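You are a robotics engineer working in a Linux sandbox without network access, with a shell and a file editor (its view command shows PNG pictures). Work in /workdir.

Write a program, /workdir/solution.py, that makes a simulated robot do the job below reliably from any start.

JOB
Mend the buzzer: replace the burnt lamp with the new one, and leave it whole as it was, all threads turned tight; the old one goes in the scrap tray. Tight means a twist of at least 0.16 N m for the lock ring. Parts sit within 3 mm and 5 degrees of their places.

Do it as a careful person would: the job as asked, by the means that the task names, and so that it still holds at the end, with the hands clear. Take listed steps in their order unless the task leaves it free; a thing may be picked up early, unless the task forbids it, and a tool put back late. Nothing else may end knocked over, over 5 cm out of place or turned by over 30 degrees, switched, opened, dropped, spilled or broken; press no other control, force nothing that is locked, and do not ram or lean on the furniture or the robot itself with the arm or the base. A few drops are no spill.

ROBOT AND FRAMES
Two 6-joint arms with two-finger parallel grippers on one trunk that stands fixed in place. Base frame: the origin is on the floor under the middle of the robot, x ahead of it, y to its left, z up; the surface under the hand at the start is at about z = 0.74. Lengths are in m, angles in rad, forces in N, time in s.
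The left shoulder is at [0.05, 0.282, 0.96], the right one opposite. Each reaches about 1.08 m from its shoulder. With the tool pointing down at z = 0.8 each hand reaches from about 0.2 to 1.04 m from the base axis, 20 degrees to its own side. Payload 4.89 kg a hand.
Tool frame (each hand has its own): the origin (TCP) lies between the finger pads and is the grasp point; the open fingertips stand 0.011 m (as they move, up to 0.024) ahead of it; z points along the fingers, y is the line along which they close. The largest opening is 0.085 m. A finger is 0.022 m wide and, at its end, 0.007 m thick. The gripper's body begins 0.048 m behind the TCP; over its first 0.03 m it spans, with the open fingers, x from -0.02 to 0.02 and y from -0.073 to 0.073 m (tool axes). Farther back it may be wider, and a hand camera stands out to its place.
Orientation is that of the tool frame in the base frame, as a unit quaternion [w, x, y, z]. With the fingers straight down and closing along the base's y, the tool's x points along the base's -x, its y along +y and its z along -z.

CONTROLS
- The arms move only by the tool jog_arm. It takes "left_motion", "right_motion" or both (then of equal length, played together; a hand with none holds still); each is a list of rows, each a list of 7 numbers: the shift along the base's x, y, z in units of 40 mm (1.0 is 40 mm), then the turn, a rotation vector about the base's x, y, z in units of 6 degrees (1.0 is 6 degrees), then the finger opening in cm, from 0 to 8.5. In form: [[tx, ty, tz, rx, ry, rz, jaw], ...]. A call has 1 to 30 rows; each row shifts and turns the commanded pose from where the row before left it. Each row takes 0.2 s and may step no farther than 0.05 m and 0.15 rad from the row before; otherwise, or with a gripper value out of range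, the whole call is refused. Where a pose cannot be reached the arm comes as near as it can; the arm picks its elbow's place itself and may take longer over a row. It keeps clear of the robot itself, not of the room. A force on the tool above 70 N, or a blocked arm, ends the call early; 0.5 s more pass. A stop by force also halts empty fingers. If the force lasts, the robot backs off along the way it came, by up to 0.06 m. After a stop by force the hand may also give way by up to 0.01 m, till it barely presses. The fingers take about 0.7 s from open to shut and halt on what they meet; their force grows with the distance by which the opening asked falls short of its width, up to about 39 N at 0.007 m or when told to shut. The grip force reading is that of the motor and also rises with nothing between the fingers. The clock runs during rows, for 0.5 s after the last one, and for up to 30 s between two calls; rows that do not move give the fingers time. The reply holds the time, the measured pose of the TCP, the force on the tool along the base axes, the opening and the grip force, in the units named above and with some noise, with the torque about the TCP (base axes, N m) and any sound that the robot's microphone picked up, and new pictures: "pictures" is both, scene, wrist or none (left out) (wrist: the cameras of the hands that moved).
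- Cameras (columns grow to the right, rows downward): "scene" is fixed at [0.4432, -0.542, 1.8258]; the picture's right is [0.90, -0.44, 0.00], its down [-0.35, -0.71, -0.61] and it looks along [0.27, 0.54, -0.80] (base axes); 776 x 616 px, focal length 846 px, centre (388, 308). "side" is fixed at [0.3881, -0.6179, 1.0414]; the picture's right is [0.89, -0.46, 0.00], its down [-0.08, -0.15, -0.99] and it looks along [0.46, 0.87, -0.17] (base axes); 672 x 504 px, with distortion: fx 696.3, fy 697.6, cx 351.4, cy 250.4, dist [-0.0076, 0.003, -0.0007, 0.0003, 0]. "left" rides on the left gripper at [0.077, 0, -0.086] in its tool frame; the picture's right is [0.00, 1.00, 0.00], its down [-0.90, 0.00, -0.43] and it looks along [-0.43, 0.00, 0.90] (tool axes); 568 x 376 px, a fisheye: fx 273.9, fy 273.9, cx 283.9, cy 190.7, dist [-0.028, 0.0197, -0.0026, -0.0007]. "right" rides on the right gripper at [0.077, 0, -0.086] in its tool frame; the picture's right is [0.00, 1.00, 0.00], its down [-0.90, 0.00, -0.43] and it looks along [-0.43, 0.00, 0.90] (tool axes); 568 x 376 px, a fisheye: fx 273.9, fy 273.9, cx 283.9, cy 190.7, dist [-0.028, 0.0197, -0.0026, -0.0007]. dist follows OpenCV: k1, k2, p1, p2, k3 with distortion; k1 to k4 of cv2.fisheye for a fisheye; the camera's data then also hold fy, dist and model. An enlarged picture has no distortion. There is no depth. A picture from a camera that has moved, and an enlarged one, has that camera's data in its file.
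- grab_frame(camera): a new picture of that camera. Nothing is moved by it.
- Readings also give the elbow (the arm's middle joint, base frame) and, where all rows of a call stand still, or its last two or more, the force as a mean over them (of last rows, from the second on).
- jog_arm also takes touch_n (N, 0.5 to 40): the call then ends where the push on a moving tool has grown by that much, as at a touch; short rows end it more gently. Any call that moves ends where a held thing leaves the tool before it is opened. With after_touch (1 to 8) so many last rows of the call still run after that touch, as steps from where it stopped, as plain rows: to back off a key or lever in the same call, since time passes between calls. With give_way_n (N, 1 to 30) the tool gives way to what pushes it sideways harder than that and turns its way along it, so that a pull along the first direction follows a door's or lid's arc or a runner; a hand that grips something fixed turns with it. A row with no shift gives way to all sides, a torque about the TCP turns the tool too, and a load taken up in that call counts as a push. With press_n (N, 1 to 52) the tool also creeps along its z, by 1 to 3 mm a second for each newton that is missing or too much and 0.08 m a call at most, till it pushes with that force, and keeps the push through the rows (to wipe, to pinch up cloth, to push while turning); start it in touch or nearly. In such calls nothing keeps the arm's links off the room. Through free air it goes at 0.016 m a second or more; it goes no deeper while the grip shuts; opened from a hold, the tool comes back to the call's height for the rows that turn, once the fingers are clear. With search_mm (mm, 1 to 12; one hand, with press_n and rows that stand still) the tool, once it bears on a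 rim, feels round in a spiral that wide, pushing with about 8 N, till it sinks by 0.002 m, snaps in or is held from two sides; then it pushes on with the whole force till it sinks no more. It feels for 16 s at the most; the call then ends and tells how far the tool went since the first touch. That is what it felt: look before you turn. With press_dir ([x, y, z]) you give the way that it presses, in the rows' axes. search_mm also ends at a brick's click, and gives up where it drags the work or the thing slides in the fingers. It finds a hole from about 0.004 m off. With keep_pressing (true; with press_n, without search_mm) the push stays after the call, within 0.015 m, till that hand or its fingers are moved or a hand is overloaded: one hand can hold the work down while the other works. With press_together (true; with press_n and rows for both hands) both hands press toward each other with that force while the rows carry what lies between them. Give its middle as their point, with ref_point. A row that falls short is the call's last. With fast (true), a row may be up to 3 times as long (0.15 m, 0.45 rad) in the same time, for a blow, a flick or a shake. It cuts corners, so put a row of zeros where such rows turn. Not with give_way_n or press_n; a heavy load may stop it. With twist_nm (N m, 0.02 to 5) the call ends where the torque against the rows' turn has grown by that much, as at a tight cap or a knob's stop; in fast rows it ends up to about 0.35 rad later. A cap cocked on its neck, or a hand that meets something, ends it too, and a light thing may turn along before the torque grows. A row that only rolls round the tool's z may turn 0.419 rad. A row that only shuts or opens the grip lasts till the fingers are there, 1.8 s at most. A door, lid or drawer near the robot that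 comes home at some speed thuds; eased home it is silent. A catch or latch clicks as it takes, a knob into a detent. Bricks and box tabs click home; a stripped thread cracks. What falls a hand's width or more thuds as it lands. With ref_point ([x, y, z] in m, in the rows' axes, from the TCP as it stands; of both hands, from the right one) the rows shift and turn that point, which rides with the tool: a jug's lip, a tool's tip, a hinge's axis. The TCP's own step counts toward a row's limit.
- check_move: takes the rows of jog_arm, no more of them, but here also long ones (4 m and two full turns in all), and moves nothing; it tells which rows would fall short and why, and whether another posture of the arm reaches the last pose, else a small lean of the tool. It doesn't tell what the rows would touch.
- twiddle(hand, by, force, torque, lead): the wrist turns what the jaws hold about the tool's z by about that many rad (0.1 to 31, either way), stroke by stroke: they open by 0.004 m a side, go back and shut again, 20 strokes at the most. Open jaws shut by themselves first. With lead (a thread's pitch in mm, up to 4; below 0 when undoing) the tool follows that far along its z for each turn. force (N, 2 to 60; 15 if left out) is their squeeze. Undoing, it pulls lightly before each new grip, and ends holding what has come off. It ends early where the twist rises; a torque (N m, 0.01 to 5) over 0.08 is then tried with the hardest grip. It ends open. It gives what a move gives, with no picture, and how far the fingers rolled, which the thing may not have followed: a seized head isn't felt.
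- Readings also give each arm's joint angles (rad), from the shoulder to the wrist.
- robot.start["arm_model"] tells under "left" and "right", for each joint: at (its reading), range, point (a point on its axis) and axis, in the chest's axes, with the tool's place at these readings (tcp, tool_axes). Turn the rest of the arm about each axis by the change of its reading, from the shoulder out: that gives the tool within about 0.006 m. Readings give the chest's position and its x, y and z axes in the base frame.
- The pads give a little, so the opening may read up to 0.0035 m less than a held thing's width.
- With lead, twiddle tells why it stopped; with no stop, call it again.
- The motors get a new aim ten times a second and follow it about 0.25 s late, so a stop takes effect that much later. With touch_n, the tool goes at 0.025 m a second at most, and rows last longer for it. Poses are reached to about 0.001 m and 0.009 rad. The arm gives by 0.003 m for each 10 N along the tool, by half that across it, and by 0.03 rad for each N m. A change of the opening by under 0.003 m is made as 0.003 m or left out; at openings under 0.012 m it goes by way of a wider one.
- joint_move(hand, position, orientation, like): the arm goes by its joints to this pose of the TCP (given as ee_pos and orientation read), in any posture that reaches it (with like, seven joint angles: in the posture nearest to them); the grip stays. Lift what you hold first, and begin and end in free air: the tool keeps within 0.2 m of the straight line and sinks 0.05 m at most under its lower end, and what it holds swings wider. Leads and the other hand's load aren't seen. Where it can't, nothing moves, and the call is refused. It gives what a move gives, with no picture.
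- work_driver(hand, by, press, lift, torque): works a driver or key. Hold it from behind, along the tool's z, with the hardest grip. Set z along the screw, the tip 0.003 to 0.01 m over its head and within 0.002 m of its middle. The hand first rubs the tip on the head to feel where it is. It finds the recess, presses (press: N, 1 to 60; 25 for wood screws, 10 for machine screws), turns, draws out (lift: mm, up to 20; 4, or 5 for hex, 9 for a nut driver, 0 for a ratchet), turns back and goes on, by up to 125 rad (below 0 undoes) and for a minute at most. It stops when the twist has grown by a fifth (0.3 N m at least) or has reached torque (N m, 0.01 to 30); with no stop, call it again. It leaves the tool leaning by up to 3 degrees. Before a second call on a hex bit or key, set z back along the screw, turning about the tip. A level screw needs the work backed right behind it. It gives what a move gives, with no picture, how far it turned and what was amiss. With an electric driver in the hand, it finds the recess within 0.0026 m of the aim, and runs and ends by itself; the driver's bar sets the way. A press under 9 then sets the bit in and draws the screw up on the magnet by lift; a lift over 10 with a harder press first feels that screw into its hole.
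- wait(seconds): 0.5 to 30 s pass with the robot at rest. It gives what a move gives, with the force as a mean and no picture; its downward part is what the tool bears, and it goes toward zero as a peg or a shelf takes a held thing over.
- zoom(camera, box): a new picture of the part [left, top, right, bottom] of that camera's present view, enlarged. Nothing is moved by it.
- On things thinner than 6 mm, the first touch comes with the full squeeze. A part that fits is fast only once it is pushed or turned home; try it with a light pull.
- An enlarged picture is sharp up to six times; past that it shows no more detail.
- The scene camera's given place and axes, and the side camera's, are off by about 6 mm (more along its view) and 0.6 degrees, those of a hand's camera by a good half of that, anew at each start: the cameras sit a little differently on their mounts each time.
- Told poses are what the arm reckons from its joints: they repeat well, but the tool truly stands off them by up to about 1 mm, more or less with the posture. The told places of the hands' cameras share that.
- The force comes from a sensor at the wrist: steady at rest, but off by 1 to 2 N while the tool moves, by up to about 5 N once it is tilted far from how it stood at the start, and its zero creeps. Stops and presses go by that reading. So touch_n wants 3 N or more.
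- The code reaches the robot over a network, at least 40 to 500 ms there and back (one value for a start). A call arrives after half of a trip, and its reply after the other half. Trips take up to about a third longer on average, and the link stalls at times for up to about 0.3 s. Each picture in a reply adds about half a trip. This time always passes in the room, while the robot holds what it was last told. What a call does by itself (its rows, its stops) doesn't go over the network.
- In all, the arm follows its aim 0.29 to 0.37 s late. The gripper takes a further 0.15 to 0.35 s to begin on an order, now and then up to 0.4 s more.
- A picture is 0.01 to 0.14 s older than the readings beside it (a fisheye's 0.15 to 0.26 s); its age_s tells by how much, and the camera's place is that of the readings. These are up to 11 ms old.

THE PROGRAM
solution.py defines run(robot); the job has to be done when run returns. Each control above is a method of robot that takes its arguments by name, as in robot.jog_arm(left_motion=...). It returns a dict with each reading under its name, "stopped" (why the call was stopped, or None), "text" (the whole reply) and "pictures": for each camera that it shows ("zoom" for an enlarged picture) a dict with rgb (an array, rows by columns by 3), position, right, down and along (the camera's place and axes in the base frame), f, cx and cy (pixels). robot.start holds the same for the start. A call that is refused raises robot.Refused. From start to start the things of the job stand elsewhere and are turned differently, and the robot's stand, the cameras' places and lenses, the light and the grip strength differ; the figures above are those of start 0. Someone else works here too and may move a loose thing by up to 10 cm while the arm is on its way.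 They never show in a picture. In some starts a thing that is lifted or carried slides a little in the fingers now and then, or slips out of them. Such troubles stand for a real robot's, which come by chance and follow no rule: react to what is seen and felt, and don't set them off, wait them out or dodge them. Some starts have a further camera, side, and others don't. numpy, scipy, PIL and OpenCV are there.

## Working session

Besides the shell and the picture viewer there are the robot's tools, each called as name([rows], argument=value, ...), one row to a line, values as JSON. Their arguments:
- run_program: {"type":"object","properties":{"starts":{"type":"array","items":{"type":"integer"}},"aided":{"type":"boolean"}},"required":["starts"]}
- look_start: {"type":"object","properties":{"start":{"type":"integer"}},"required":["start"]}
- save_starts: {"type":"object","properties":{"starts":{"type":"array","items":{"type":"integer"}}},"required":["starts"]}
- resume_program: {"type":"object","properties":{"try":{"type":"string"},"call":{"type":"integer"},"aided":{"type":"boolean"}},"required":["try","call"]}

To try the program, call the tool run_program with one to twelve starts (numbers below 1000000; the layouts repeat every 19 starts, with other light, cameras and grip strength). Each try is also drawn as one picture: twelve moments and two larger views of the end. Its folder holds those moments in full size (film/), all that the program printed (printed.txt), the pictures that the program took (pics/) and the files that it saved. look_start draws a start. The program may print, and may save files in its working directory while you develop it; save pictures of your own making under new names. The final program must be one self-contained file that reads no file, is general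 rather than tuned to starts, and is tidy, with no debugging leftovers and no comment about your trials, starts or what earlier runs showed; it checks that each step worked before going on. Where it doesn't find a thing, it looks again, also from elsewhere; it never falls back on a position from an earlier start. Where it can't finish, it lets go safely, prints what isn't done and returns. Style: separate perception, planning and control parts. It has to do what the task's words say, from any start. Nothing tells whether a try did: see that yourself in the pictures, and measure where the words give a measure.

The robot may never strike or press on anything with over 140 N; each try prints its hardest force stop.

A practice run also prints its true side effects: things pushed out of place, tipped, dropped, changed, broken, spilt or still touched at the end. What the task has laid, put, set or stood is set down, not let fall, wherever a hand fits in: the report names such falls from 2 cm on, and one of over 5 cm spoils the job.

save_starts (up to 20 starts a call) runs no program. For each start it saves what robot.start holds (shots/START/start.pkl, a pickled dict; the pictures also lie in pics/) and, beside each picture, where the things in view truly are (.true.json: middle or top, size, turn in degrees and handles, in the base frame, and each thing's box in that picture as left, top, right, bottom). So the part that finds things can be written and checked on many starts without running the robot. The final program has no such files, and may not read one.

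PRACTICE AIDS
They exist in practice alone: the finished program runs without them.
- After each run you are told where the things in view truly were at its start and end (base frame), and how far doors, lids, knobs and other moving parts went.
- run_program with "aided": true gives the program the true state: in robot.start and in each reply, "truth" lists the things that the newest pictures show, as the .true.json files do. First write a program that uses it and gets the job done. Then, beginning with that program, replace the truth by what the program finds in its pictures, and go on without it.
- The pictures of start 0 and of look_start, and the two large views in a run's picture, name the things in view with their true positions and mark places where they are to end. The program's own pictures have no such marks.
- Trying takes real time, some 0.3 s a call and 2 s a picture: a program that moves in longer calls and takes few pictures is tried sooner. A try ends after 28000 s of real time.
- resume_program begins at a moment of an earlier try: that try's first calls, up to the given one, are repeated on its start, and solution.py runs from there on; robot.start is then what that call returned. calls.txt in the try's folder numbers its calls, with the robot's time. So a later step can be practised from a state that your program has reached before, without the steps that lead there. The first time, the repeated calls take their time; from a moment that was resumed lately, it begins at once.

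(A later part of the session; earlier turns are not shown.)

View /workdir/tmp/a.png

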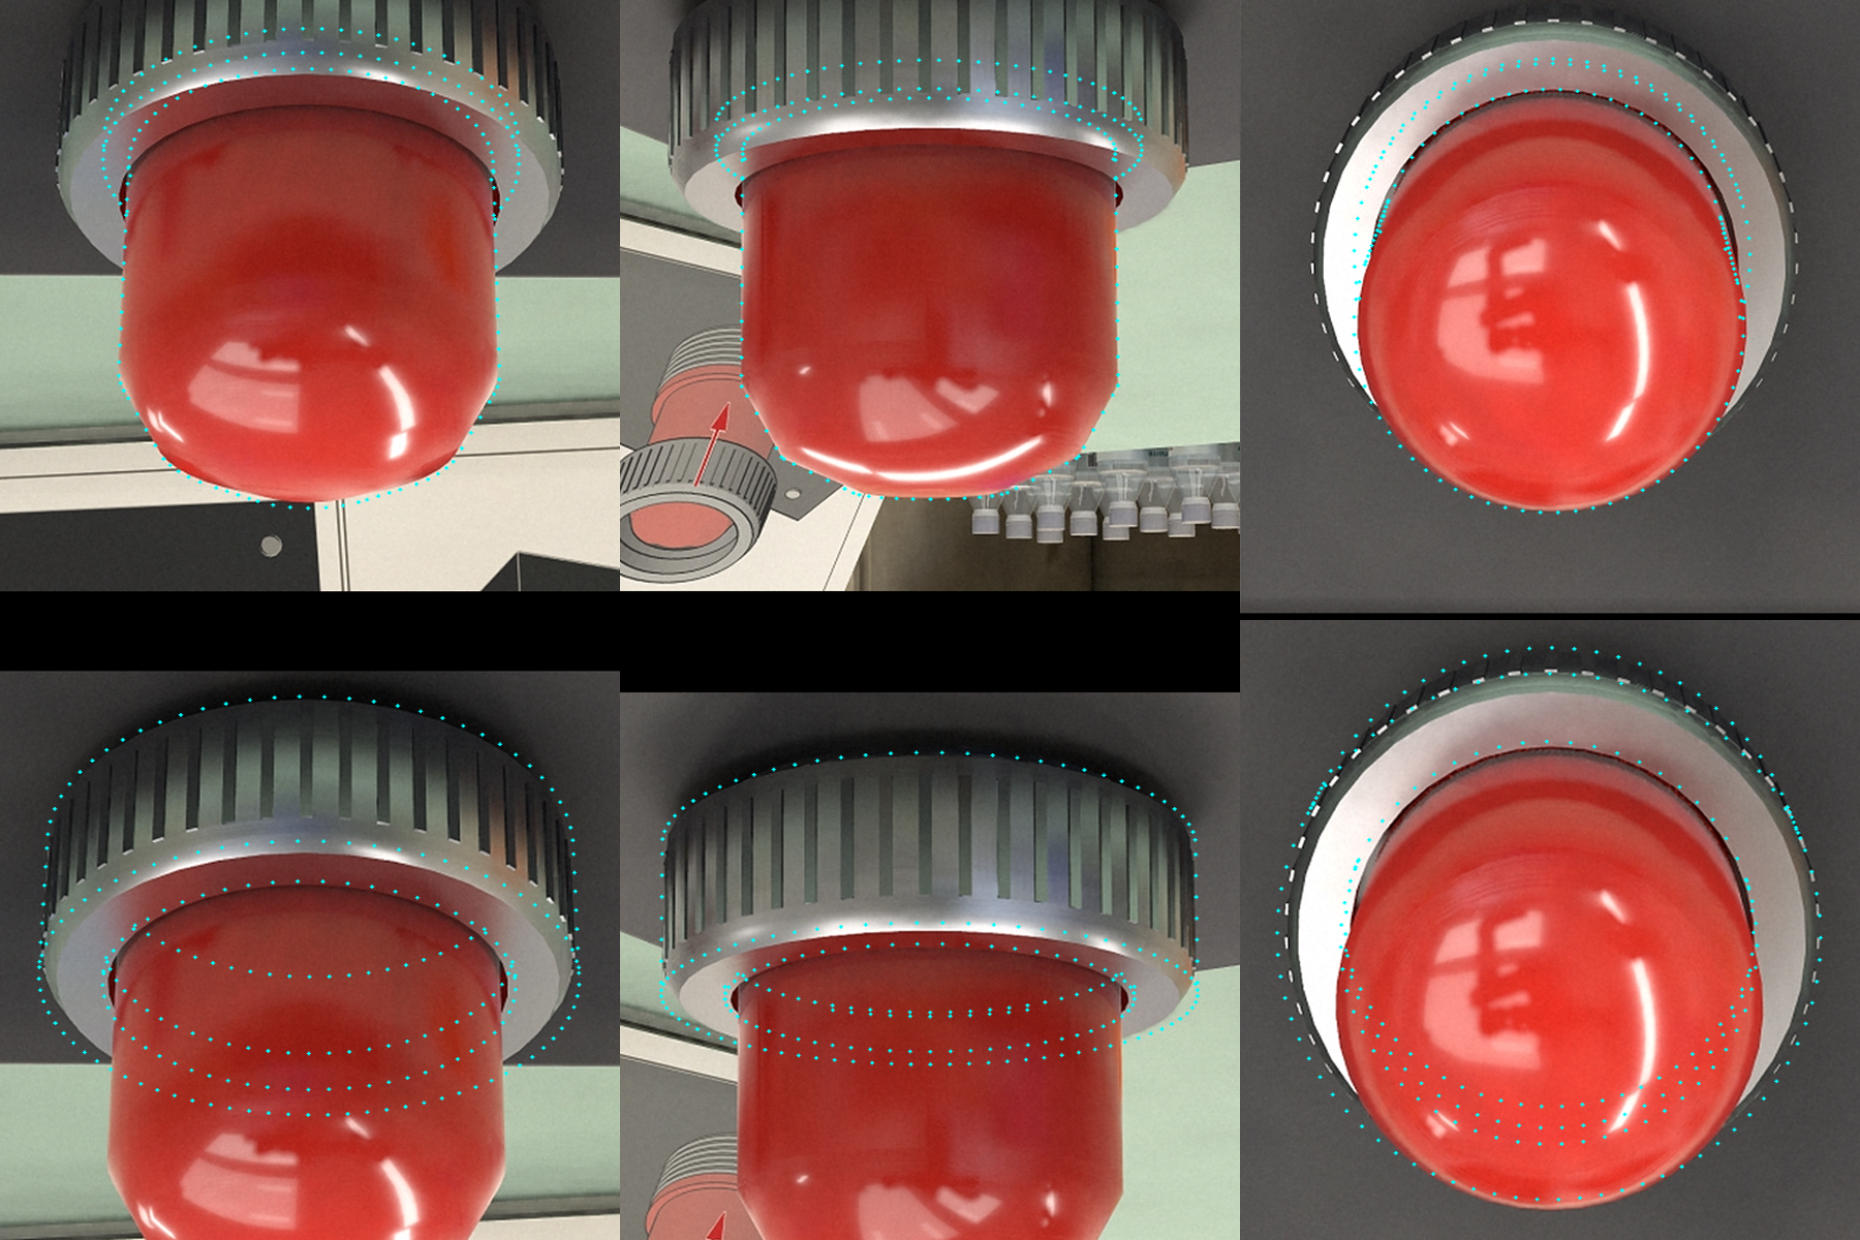

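```bash
cd /workdir && ls -la . src dev && cat src/a_model.py
```

```text
.:
total 104
drwxr-xr-x  9 agent agent  4096 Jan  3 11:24 .
drwxr-xr-x 22 root  root   4096 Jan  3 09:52 ..
drwxr-xr-x  2 agent agent  4096 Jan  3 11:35 dev
drwxr-xr-x  2 agent agent  4096 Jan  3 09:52 pics
drwxr-xr-x 30 agent agent  4096 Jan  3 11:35 runs
drwxr-xr-x 21 agent agent  4096 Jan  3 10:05 shots
-rw-r--r--  1 agent agent 57522 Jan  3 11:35 solution.py
drwxr-xr-x  2 agent agent  4096 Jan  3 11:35 src
drwxr-xr-x  3 agent agent  4096 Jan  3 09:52 start0
drwxr-xr-x  2 agent agent  4096 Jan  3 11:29 tmp

dev:
total 104
drwxr-xr-x 2 agent agent 4096 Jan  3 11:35 .
drwxr-xr-x 9 agent agent 4096 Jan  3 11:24 ..
-rwxr-xr-x 1 agent agent  106 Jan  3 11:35 build.sh
-rw-r--r-- 1 agent agent 2355 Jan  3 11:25 collect.py
-rw-r--r-- 1 agent agent 2539 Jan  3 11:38 data.py
-rw-r--r-- 1 agent agent  823 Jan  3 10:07 e1.py
-rw-r--r-- 1 agent agent  497 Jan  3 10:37 e10.py
-rw-r--r-- 1 agent agent 1423 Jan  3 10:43 e11.py
-rw-r--r-- 1 agent agent 1172 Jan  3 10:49 e12.py
-rw-r--r-- 1 agent agent 1280 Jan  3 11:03 e13.py
-rw-r--r-- 1 agent agent  605 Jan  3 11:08 e14.py
-rw-r--r-- 1 agent agent  456 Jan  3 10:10 e2.py
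-rw-r--r-- 1 agent agent 1072 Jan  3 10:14 e3.py
-rw-r--r-- 1 agent agent  625 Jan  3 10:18 e4.py
-rw-r--r-- 1 agent agent  515 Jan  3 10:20 e5.py
-rw-r--r-- 1 agent agent 1352 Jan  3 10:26 e6.py
-rw-r--r-- 1 agent agent 1598 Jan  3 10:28 e7.py
-rw-r--r-- 1 agent agent 1341 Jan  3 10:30 e8.py
-rw-r--r-- 1 agent agent 1538 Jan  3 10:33 e9.py
-rw-r--r-- 1 agent agent 3502 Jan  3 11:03 lib0.py
-rw-r--r-- 1 agent agent  868 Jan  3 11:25 log.py
-rw-r--r-- 1 agent agent  676 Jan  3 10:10 mont.py
-rw-r--r-- 1 agent agent 1187 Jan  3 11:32 t_cal.py
-rw-r--r-- 1 agent agent 1414 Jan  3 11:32 t_chart.py
-rw-r--r-- 1 agent agent  884 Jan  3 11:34 t_lamp.py
-rw-r--r-- 1 agent agent 1678 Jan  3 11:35 touch.py

src:
total 72
drwxr-xr-x 2 agent agent  4096 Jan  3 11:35 .
drwxr-xr-x 9 agent agent  4096 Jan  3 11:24 ..
-rw-r--r-- 1 agent agent 10741 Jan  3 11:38 a_model.py
-rw-r--r-- 1 agent agent  3504 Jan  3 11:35 b0_view.py
-rw-r--r-- 1 agent agent  8178 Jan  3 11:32 b1_table.py
-rw-r--r-- 1 agent agent  3823 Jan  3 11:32 b2_base.py
-rw-r--r-- 1 agent agent 12342 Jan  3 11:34 b3_parts.py
-rw-r--r-- 1 agent agent 10465 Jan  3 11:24 c_planning.py
-rw-r--r-- 1 agent agent  6009 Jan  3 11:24 d_control.py
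"""Replace the buzzer's burnt lamp with the new one.

The file has five parts: models of the things and the hand, perception
(pictures to places), planning (places to hand poses), control (hand poses to
robot calls) and the job, which runs the steps and checks each of them.
Lengths are in m, angles in rad, forces in N, all in the robot's base frame.
"""
from functools import lru_cache
from itertools import combinations, product
from typing import NamedTuple

import cv2
import numpy as np
from scipy import ndimage, optimize
from scipy.spatial.transform import Rotation

# =============================================================================
# Models
# =============================================================================

X, Y, UP = np.eye(3)
DOWN = np.diag([-1.0, 1.0, -1.0])
DEG = np.pi / 180


class Setback(Exception):
    """A step did not work; it may be tried again after a new look."""


def unit(vector):
    return vector / np.maximum(np.linalg.norm(vector, axis=-1, keepdims=True), 1e-12)


def length(vector):
    return float(np.linalg.norm(vector))


def angle_between(a, b):
    return float(np.arccos(np.clip(unit(a) @ unit(b), -1, 1)))


def wrap(angle):
    return (angle + np.pi) % (2 * np.pi) - np.pi


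def rotation(vector):
    return Rotation.from_rotvec(vector).as_matrix()


def rotation_vector(matrix):
    return Rotation.from_matrix(matrix).as_rotvec()


def level(heading):
    """The level unit vector with this heading."""
    return np.array([np.cos(heading), np.sin(heading), 0.0])


def heading_of(vector):
    return float(np.arctan2(vector[1], vector[0]))


def axes_around(axis):
    """A rotation whose z is the axis."""
    first = unit(np.cross(X if abs(axis[0]) < 0.7 else Y, axis))
    return np.column_stack([first, np.cross(axis, first), axis])


def tool_axes(yaw, pitch=0.0):
    """Fingers down, closing level; a positive pitch raises the camera's side."""
    return rotation(UP * yaw) @ rotation(Y * pitch) @ DOWN


class Pose(NamedTuple):
    p: np.ndarray
    R: np.ndarray

    def world(self, points):
        return self.p + np.asarray(points) @ self.R.T

    def local(self, points):
        return (np.asarray(points) - self.p) @ self.R

    def then(self, other):
        return Pose(self.world(other.p), self.R @ other.R)

    def inverse(self):
        return Pose(-self.p @ self.R, self.R.T)

    def shifted(self, shift):
        return Pose(self.p + shift, self.R)


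class Lie(NamedTuple):
    """Where a round part is: its middle, and its axis from foot to top."""
    middle: np.ndarray
    axis: np.ndarray

    @property
    def pose(self):
        return Pose(self.middle, axes_around(self.axis))

    @property
    def tilt(self):
        return angle_between(self.axis, UP)

    def moved(self, pose):
        return Lie(pose.world(self.middle), pose.R @ self.axis)


class Box(NamedTuple):
    pose: Pose
    half: np.ndarray

    @staticmethod
    def spanning(pose, low, high):
        low, high = np.array(low), np.array(high)
        return Box(Pose(pose.world((low + high) / 2), pose.R), np.abs(high - low) / 2)

    def distance(self, points):
        """Distance of the points from the box, negative inside it."""
        out = np.abs(self.pose.local(points)) - self.half
        return np.linalg.norm(np.maximum(out, 0), axis=-1) + np.minimum(out.max(axis=-1), 0)

    def blocks(self, eye, points):
        """Whether the box stands between the eye and each of the points."""
        start = self.pose.local(eye)
        way = self.pose.local(points) - start
        way = np.where(np.abs(way) < 1e-9, 1e-9, way)
        near, far = (-self.half - start) / way, (self.half - start) / way
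        enter, leave = np.minimum(near, far).max(axis=-1), np.maximum(near, far).min(axis=-1)
        return (enter < leave) & (enter < 1) & (leave > 0)

    def skin(self, spacing):
        """Points spread over the box's faces."""
        ticks = [np.linspace(-h, h, int(np.ceil(2 * h / spacing)) + 1) for h in self.half]
        grid = np.array(list(product(*ticks)))
        return self.pose.world(grid[np.isclose(np.abs(grid), self.half).any(axis=1)])


ORIGIN = Pose(np.zeros(3), np.eye(3))


class Part:
    """A body of revolution. Its measures are given in mm from its foot.

    section: (height, radius, whether that rim shows as a line) round half its cross-section
    marks:   (height, radius, colour) of places with a telling colour
    seat:    height of its foot over the base's top when it is fitted
    holds:   heights at which to grip it, the best first, and its width there
    depth:   how far the fingertips go past that place
    gap:     room between it and each open finger
    """

    def __init__(self, name, section, marks, seat, holds, width, depth, gap):
        self.name = name
        self.height = max(h for h, _, _ in section) / 1000
        self.section = np.array(section, float)[:, :2] / 1000 - [self.height / 2, 0]
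        self.sharp = [bool(sharp) for _, _, sharp in section]
        self.marks = [(h / 1000 - self.height / 2, r / 1000, colour) for h, r, colour in marks]
        self.radius = self.section[:, 1].max()
        self.holds = np.array(holds) / 1000 - self.height / 2
        self.seat, self.width, self.depth, self.gap = np.array([seat, width, depth, gap]) / 1000

    def skin(self, lie):
        turns = np.linspace(0, 2 * np.pi, 24, endpoint=False)
        return lie.pose.world([(r * np.cos(t), r * np.sin(t), h) for h, r in self.section for t in turns])

    def box(self, lie):
        return Box(lie.pose, np.array([self.radius, self.radius, self.height / 2]))

    def resting(self, spot, axis):
        """The part with this axis, its lowest point level with the spot."""
        lie = Lie(np.array(spot, float), axis)
        return Lie(lie.middle + UP * (spot[2] - self.skin(lie)[:, 2].min()), axis)


def lamp(name, head):
    section = [(0, 0, 0), (0, 2.5, 0), (1.3, 3.75, 0), (10, 3.75, 1), (10, 7.5, 1), (21.5, 7.5, 1),
               (31, 7.5, 0), (35, 5.4, 0), (36.3, 1.5, 0), (36.3, 0, 0)]
    marks = [(2.5, 3.75, "brass"), (5, 3.75, "brass"), (24, 7.5, head), (29, 7.5, head)]
    return Part(name, section, marks, seat=8, holds=[24, 18, 13, 8, 28, 33], width=15, depth=6.5, gap=7.5)


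NEW_LAMP, OLD_LAMP = lamp("new lamp", "white"), lamp("burnt lamp", "black")
DOME = Part("red dome",
            [(0, 18.5, 1), (0, 24.5, 1), (3, 24.5, 1), (3, 21.5, 1), (30, 21.5, 0), (38, 17, 0), (42, 9, 0),
             (42, 0, 0), (39, 0, 0), (30, 18.5, 0)],
            [(8, 21.5, "red"), (18, 21.5, "red"), (28, 21.5, "red"), (40, 13, "red"), (0, 21.5, "red")],
            seat=12, holds=[24], width=43, depth=13, gap=11)
RING = Part("lock ring", [(0, 25, 1), (0, 30, 1), (17, 30, 1), (17, 23, 1), (12, 23, 1), (12, 25, 0)], [],
            seat=3, holds=[8.5], width=60, depth=5, gap=10)

BASE_SIZE = np.array([0.12, 0.15, 0.038])
NECK_RADIUS, NECK_HEIGHT = 0.025, 0.018
TRAY_SIZE, TRAY_WALL = np.array([0.10, 0.13, 0.028]), 0.004
HOLDER_SIZE = np.array([0.05, 0.11, 0.016])
LEAFLET_WIDTH, LEAFLET_LENGTH, LEAFLET_LEAN = 0.42, 0.29, 19 * DEG
THREAD_PITCH = 0.002
FULL_OPENING = 0.085


def fingertip(opening):
    """How far the fingertips stand ahead of the TCP; they swing forward as they close."""
    swing = np.sqrt(0.05715 ** 2 - (0.0376 - (FULL_OPENING - opening) / 2) ** 2)
    return min(0.024, swing - 0.032)


def finger_boxes(pose, opening):
    tip, pad = fingertip(opening), opening / 2
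    shapes = [(0.011, pad, pad + 0.007, tip - 0.038, tip),
              (0.008, pad + 0.007, pad + 0.0135, tip - 0.038, tip - 0.004),
              (0.020, pad, pad + 0.027, tip - 0.056, tip - 0.036)]
    return [Box.spanning(pose, (-x, side * inner, back), (x, side * outer, front))
            for x, inner, outer, back, front in shapes for side in (1, -1)]


def body_boxes(pose):
    """The gripper's linkage, housing and plug, and the wrist."""
    return [Box.spanning(pose, low, high) for low, high in (
        ((-0.020, -0.073, -0.090), (0.020, 0.073, -0.048)),
        ((-0.040, -0.040, -0.190), (0.040, 0.040, -0.070)),
        ((-0.066, -0.022, -0.125), (-0.035, 0.022, -0.080)),
        ((-0.055, -0.055, -0.310), (0.055, 0.055, -0.190)))]


def camera_box(pose):
    lens = pose.then(Pose(np.array([0.077, 0, -0.086]), rotation(Y * -25.5 * DEG)))
    return Box.spanning(lens, (-0.023, -0.023, -0.035), (0.023, 0.023, 0.003))


@lru_cache(maxsize=None)
def hand_skin(opening):
    return np.vstack([box.skin(0.005) for box in finger_boxes(ORIGIN, opening)]
                     + [box.skin(0.02) for box in body_boxes(ORIGIN) + [camera_box(ORIGIN)]])


class Scene:
    """What is known of the table at the moment."""

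    def __init__(self, table):
        self.table = table      # height of the table top
        self.base = None        # middle of the base's top, x along its short side
        self.tray = None        # middle of the tray's underside, x along its short side
        self.others = []        # boxes round everything else that stands there
        self.bare = None        # points of the table top, and how far each is from anything
        self.lies = {}          # where each part was last seen or left

    def seated(self, part):
        return Lie(self.base.p + UP * (part.seat + part.height / 2), UP)

    def base_boxes(self):
        x, y, z = BASE_SIZE
        return [Box.spanning(self.base, (-x / 2, -y / 2, -z), (x / 2, y / 2, 0)),
                Box.spanning(self.base, (-NECK_RADIUS, -NECK_RADIUS, 0), (NECK_RADIUS, NECK_RADIUS, NECK_HEIGHT))]

    def tray_boxes(self):
        x, y, z = TRAY_SIZE * [0.5, 0.5, 1]
        walls = [((-x, -y, 0), (x, y, TRAY_WALL))]
        for side in (1, -1):
            walls += [((side * (x - TRAY_WALL), -y, 0), (side * x, y, z)),
                      ((-x, side * (y - TRAY_WALL), 0), (x, side * y, z))]
        return [Box.spanning(self.tray, low, high) for low, high in walls]

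    def obstacles(self, but=()):
        boxes = self.others + [part.box(lie) for part, lie in self.lies.items() if part not in but]
        if self.base is not None:
            boxes += self.base_boxes()
        if self.tray is not None:
            boxes += self.tray_boxes()
        return boxes

    def in_tray(self, point):
        local = self.tray.local(point)
        return bool(np.all(np.abs(local[:2]) < TRAY_SIZE[:2] / 2 - TRAY_WALL) and local[2] < TRAY_SIZE[2])

    def on_base(self, point, margin=0.0):
        return bool(np.all(np.abs(self.base.local(point)[:2]) < BASE_SIZE[:2] / 2 + margin))

    def floor_under(self, point):
        if self.on_base(point):
            return self.base.p[2]
        return self.table + (TRAY_WALL if self.in_tray([point[0], point[1], self.table]) else 0)
```

```bash
cd /workdir && cat src/b0_view.py src/b1_table.py
```

```text
# =============================================================================
# Perception
# =============================================================================

PIXEL_MIDDLE = 0.5      # pixel coordinates count from the corner of the first pixel


class View:
    """A picture and the geometry of the camera that took it."""

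    def __init__(self, picture, correction=ORIGIN, screens=()):
        self.picture, self.screens = picture, list(screens)
        self.rgb = picture["rgb"]
        axes = np.column_stack([picture["right"], picture["down"], picture["along"]])
        self.told = Pose(np.array(picture["position"], float), Rotation.from_matrix(axes).as_matrix())
        self.pose = self.told.then(correction)
        self.focal = np.array([picture["f"], picture.get("fy", picture["f"])])
        self.centre = np.array([picture["cx"], picture["cy"]])
        self.size = np.array(self.rgb.shape[1::-1])
        self.fisheye = picture["dist"] if picture.get("model") == "fisheye" else None

    def _bend(self, angle):
        return angle * np.polyval([*self.fisheye[::-1], 1], angle ** 2)

    def pixels(self, points, pose=None):
        local = (pose or self.pose).local(points)
        across, depth = local[..., :2], local[..., 2:]
        if self.fisheye is None:
            return self.centre + self.focal * across / np.maximum(depth, 1e-4)
        angle = np.arctan2(np.linalg.norm(across, axis=-1, keepdims=True), depth)
        return self.centre + self.focal * unit(across) * self._bend(np.minimum(angle, 1.6))

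    def rays(self, pixels):
        across = (np.asarray(pixels, float) - self.centre) / self.focal
        radius = np.linalg.norm(across, axis=-1, keepdims=True)
        if self.fisheye is None:
            angle = np.arctan(radius)
        else:
            angles = np.linspace(0, 1.6, 400)
            angle = np.interp(radius, self._bend(angles), angles)
        return np.concatenate([unit(across) * np.sin(angle), np.cos(angle)], axis=-1) @ self.pose.R.T

    def at_height(self, pixels, height):
        """The points at this height that the pixels show."""
        rays = self.rays(pixels)
        return self.pose.p + rays * (height - self.pose.p[2]) / np.minimum(rays[..., 2:], -1e-3)

    def shows(self, points):
        """Whether each point lies in the picture with no screen in front of it."""
        pixels = self.pixels(points)
        seen = np.all((pixels > 2) & (pixels < self.size - 3), axis=-1)
        seen &= unit(self.pose.local(points))[..., 2] > np.cos(57 * DEG)
        for box in self.screens:
            seen &= ~box.blocks(self.pose.p, points)
        return seen


class Lens:
    """A hand camera: how it is told to sit on the hand, and the correction to that."""

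    def __init__(self, picture, tool):
        self.sample = View(picture)
        self.mount = tool.inverse().then(self.sample.told)
        self.correction = ORIGIN

    def view(self, picture, screens):
        return View(picture, self.correction, screens)

    def window(self, tool, target, radius):
        """The square part of the picture round the target, for a zoom."""
        camera = tool.then(self.mount).then(self.correction)
        size = self.sample.size
        half = np.clip(self.sample.focal[0] * np.arctan(radius / length(target - camera.p)), 45, size[1] / 2 - 1)
        middle = np.clip(self.sample.pixels(target, camera), half, size - half - 1)
        return [float(value) for value in (*(middle - half), *(middle + half))]


# ---- colours ----------------------------------------------------------------

def logs(rgb):
    return np.log(np.asarray(rgb, np.float32) + 6)


def is_red(rgb):
    r, g, b = np.moveaxis(logs(rgb), -1, 0)
    return (r - g > 0.45) & (g - b < 0.4 * (r - g))


def is_orange(rgb):
    r, g, b = np.moveaxis(logs(rgb), -1, 0)
    return (r - b > 0.55) & (r - g > 0.2) & (g - b > 0.4 * (r - g))


def is_brass(rgb):
    r, g, b = np.moveaxis(logs(rgb), -1, 0)
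    return (g - b > 0.33) & (r - g > -0.04) & (r - g < 0.62 * (g - b))


def greyness(off):
    """How much less green a colour is than the table, from their difference in logs."""
    return off[..., 0] + off[..., 2] - 2 * off[..., 1]


def sample(image, pixels):
    """The image's values at pixels of shape (rows, columns, 2)."""
    pixels = np.clip(pixels - PIXEL_MIDDLE, -5, 5000).astype(np.float32)
    return cv2.remap(image, pixels, None, cv2.INTER_LINEAR, borderMode=cv2.BORDER_REPLICATE)


def disc(radius):
    size = 2 * int(round(radius)) + 1
    return cv2.getStructuringElement(cv2.MORPH_ELLIPSE, (size, size))


def opened(mask, radius):
    return cv2.morphologyEx(mask.astype(np.uint8), cv2.MORPH_OPEN, disc(radius)) > 0


def grown(mask, radius):
    return cv2.dilate(mask.astype(np.uint8), disc(radius)) > 0


def patches(mask):
    labels, count = ndimage.label(mask)
    return [labels == label for label in range(1, count + 1)]


# ---- the table --------------------------------------------------------------

class Chart:
    """Several views laid over a grid on the table.

    A cell counts as a kind of surface only where the views agree on it at that
    surface's height, which rules out the pictures printed on the leaflet.
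    """

    CELL = 0.0025

    def __init__(self, views, table):
        self.views, self.table = views, table
        xs, ys = np.arange(0.36, 1.12, self.CELL), np.arange(-0.62, 0.62, self.CELL)
        self.cells = np.stack(np.meshgrid(xs, ys, [0.0], indexing="ij"), axis=-1)[:, :, 0]
        self.shown = [view.shows(self.points(0)[::2, ::2]).repeat(2, 0).repeat(2, 1)[:len(xs), :len(ys)]
                      for view in views]
        self.shown = [~grown(~shown, 3) for shown in self.shown]
        self.backdrops = [self._backdrop(view, shown) for view, shown in zip(views, self.shown)]
        self.bare = opened(np.any([shown & self._is_table(view, backdrop, 0) for view, shown, backdrop
                                   in zip(views, self.shown, self.backdrops)], axis=0), 2)

    def points(self, height):
        return self.cells + UP * (self.table + height)

    def colours(self, view, height):
        return sample(cv2.GaussianBlur(view.rgb, (0, 0), 0.7), view.pixels(self.points(height)))

    def _backdrop(self, view, shown):
        """How the bare table would look in each cell: a smooth fit to its commonest colour."""
        x, y = (self.cells[..., 0] - 0.7) / 0.4, self.cells[..., 1] / 0.6
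        terms = np.stack([x ** i * y ** j for i in range(4) for j in range(4 - i)], axis=-1)
        usable = shown[::3, ::3]
        rows, values = terms[::3, ::3][usable], logs(self.colours(view, 0))[::3, ::3][usable]
        central = (np.abs(rows[:, 1]) < 0.7) & (np.abs(rows[:, 4] + 0.1) < 0.55)
        level_colour = np.median(values[central if central.any() else slice(None)], axis=0)
        change = np.zeros((terms.shape[-1], 3))
        for limit in (0.06, 0.05, 0.04, 0.04, 0.04):
            off = values - level_colour - rows @ change
            good = (np.ptp(off, axis=1) < limit) & (np.abs(off[:, 1]) < 6 * limit)
            change = np.linalg.solve(rows[good].T @ rows[good] + 2 * np.eye(len(change)),
                                     rows[good].T @ (values[good] - level_colour))
        return (level_colour + terms @ change).astype(np.float32)

    def _is_table(self, view, backdrop, height):
        off = logs(self.colours(view, height)) - backdrop
        return (greyness(off) < 0.11) & (np.ptp(off, axis=-1) < 0.13) & (off[..., 1] > -0.6) & (off[..., 1] < 0.25)

    def agreed(self, test, height):
        """Cells for which test(colours, table's colours) holds in all views that show them."""
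        votes = [shown & test(self.colours(view, height), backdrop)
                 for view, shown, backdrop in zip(self.views, self.shown, self.backdrops)]
        count = np.sum(self.shown, axis=0)
        return (count > 0) & (np.sum(votes, axis=0) >= count)

    def dark(self, height):
        def test(rgb, table):
            off = logs(rgb) - table
            return (off[..., 1] < -0.3) & (greyness(off) > 0.11) & ~is_orange(rgb)
        return self.agreed(test, height)

    def rectangle(self, patch, height):
        """The smallest rectangle round a patch: its pose, x along the short side, and its size."""
        (x, y), size, turn = cv2.minAreaRect(self.cells[patch][:, :2].astype(np.float32))
        yaw = turn * DEG + (np.pi / 2 if size[0] > size[1] else 0)
        pose = Pose(np.array([x, y, self.table + height]), rotation(UP * wrap(2 * yaw) / 2))
        return pose, np.sort(size)

    def covered(self, boxes, margin):
        """Cells under any of the boxes."""
        mask = np.zeros(self.bare.shape, bool)
        for box in boxes:
            mask |= np.all(np.abs(box.pose.local(self.points(0))[..., :2]) < box.half[:2] + margin, axis=-1)
        return mask

    def find_block(self, mask, size):
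        """The top of the free-standing patch that comes nearest to the size, or None."""
        best, found = 0.035, None
        for patch in patches(opened(ndimage.binary_fill_holes(mask), 4)):
            pose, measured = self.rectangle(patch, size[2])
            around = grown(patch, 10) & ~grown(patch, 5)
            misfit = length(measured - size[:2])
            if misfit < best and self.bare[around].mean() > 0.4:
                best, found = misfit, pose
        return found

    def find_dark_block(self, size, known):
        return self.find_block(self.dark(size[2]) & ~self.covered(known, 0.004), size)

    def find_tray(self):
        rim = self.find_block(self.agreed(lambda rgb, _: is_orange(rgb), TRAY_SIZE[2]), TRAY_SIZE)
        return rim and rim.shifted(-UP * TRAY_SIZE[2])

    def find_leaflet(self):
        """A box round the leaflet: its foot is the longest straight edge that ends the bare table."""
        hidden = opened(~self.bare, 16) & np.any(self.shown, axis=0) & (self.cells[..., 0] > 0.6)
        edge = self.points(0)[hidden & np.roll(self.bare, 2, axis=0)]
        lines = []
        for yaw in np.arange(-50, 51) * DEG:
            depths = edge @ level(yaw)
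            counts, bins = np.histogram(depths, np.arange(0.0, 1.4, 0.003))
            depth = bins[np.argmax(np.convolve(counts, [1, 1, 1], "same"))] + 0.0015
            lines.append((yaw, edge[np.abs(depths - depth) < 0.005]))
        yaw, foot = max(lines, key=lambda line: len(line[1]))
        if len(foot) < 160:
            return None
        frame = Pose(foot.mean(axis=0), rotation(UP * yaw) @ rotation(Y * LEAFLET_LEAN))
        low, high = np.percentile(frame.local(foot)[:, 1], [1, 99])
        spare = max(0.02, LEAFLET_WIDTH - (high - low))
        return Box.spanning(frame, (-0.004, low - spare, 0), (0.25, high + spare, LEAFLET_LENGTH))

    def room(self):
        """Points of the bare table, and how far each is from its edge or from anything on it."""
        distance = ndimage.distance_transform_edt(np.pad(self.bare, 1))[1:-1, 1:-1] * self.CELL
        keep = self.bare[::4, ::4]
        return self.points(0.002)[::4, ::4][keep], distance[::4, ::4][keep]


def lay_out(chart, scene):
    """Enter the leaflet, the tray, the lamp holder and the bare table; gives the base's rough pose."""
    leaflet = chart.find_leaflet()
    scene.others = [leaflet] if leaflet else []
    base = chart.find_dark_block(BASE_SIZE, scene.others)
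    scene.tray = chart.find_tray() or scene.tray
    holder = chart.find_dark_block(HOLDER_SIZE, scene.others + ([Box(base, BASE_SIZE / 2)] if base else []))
    if holder:
        scene.others.append(Box(holder.shifted(-UP * HOLDER_SIZE[2] / 2), HOLDER_SIZE / 2))
    scene.bare = chart.room()
    return base
```

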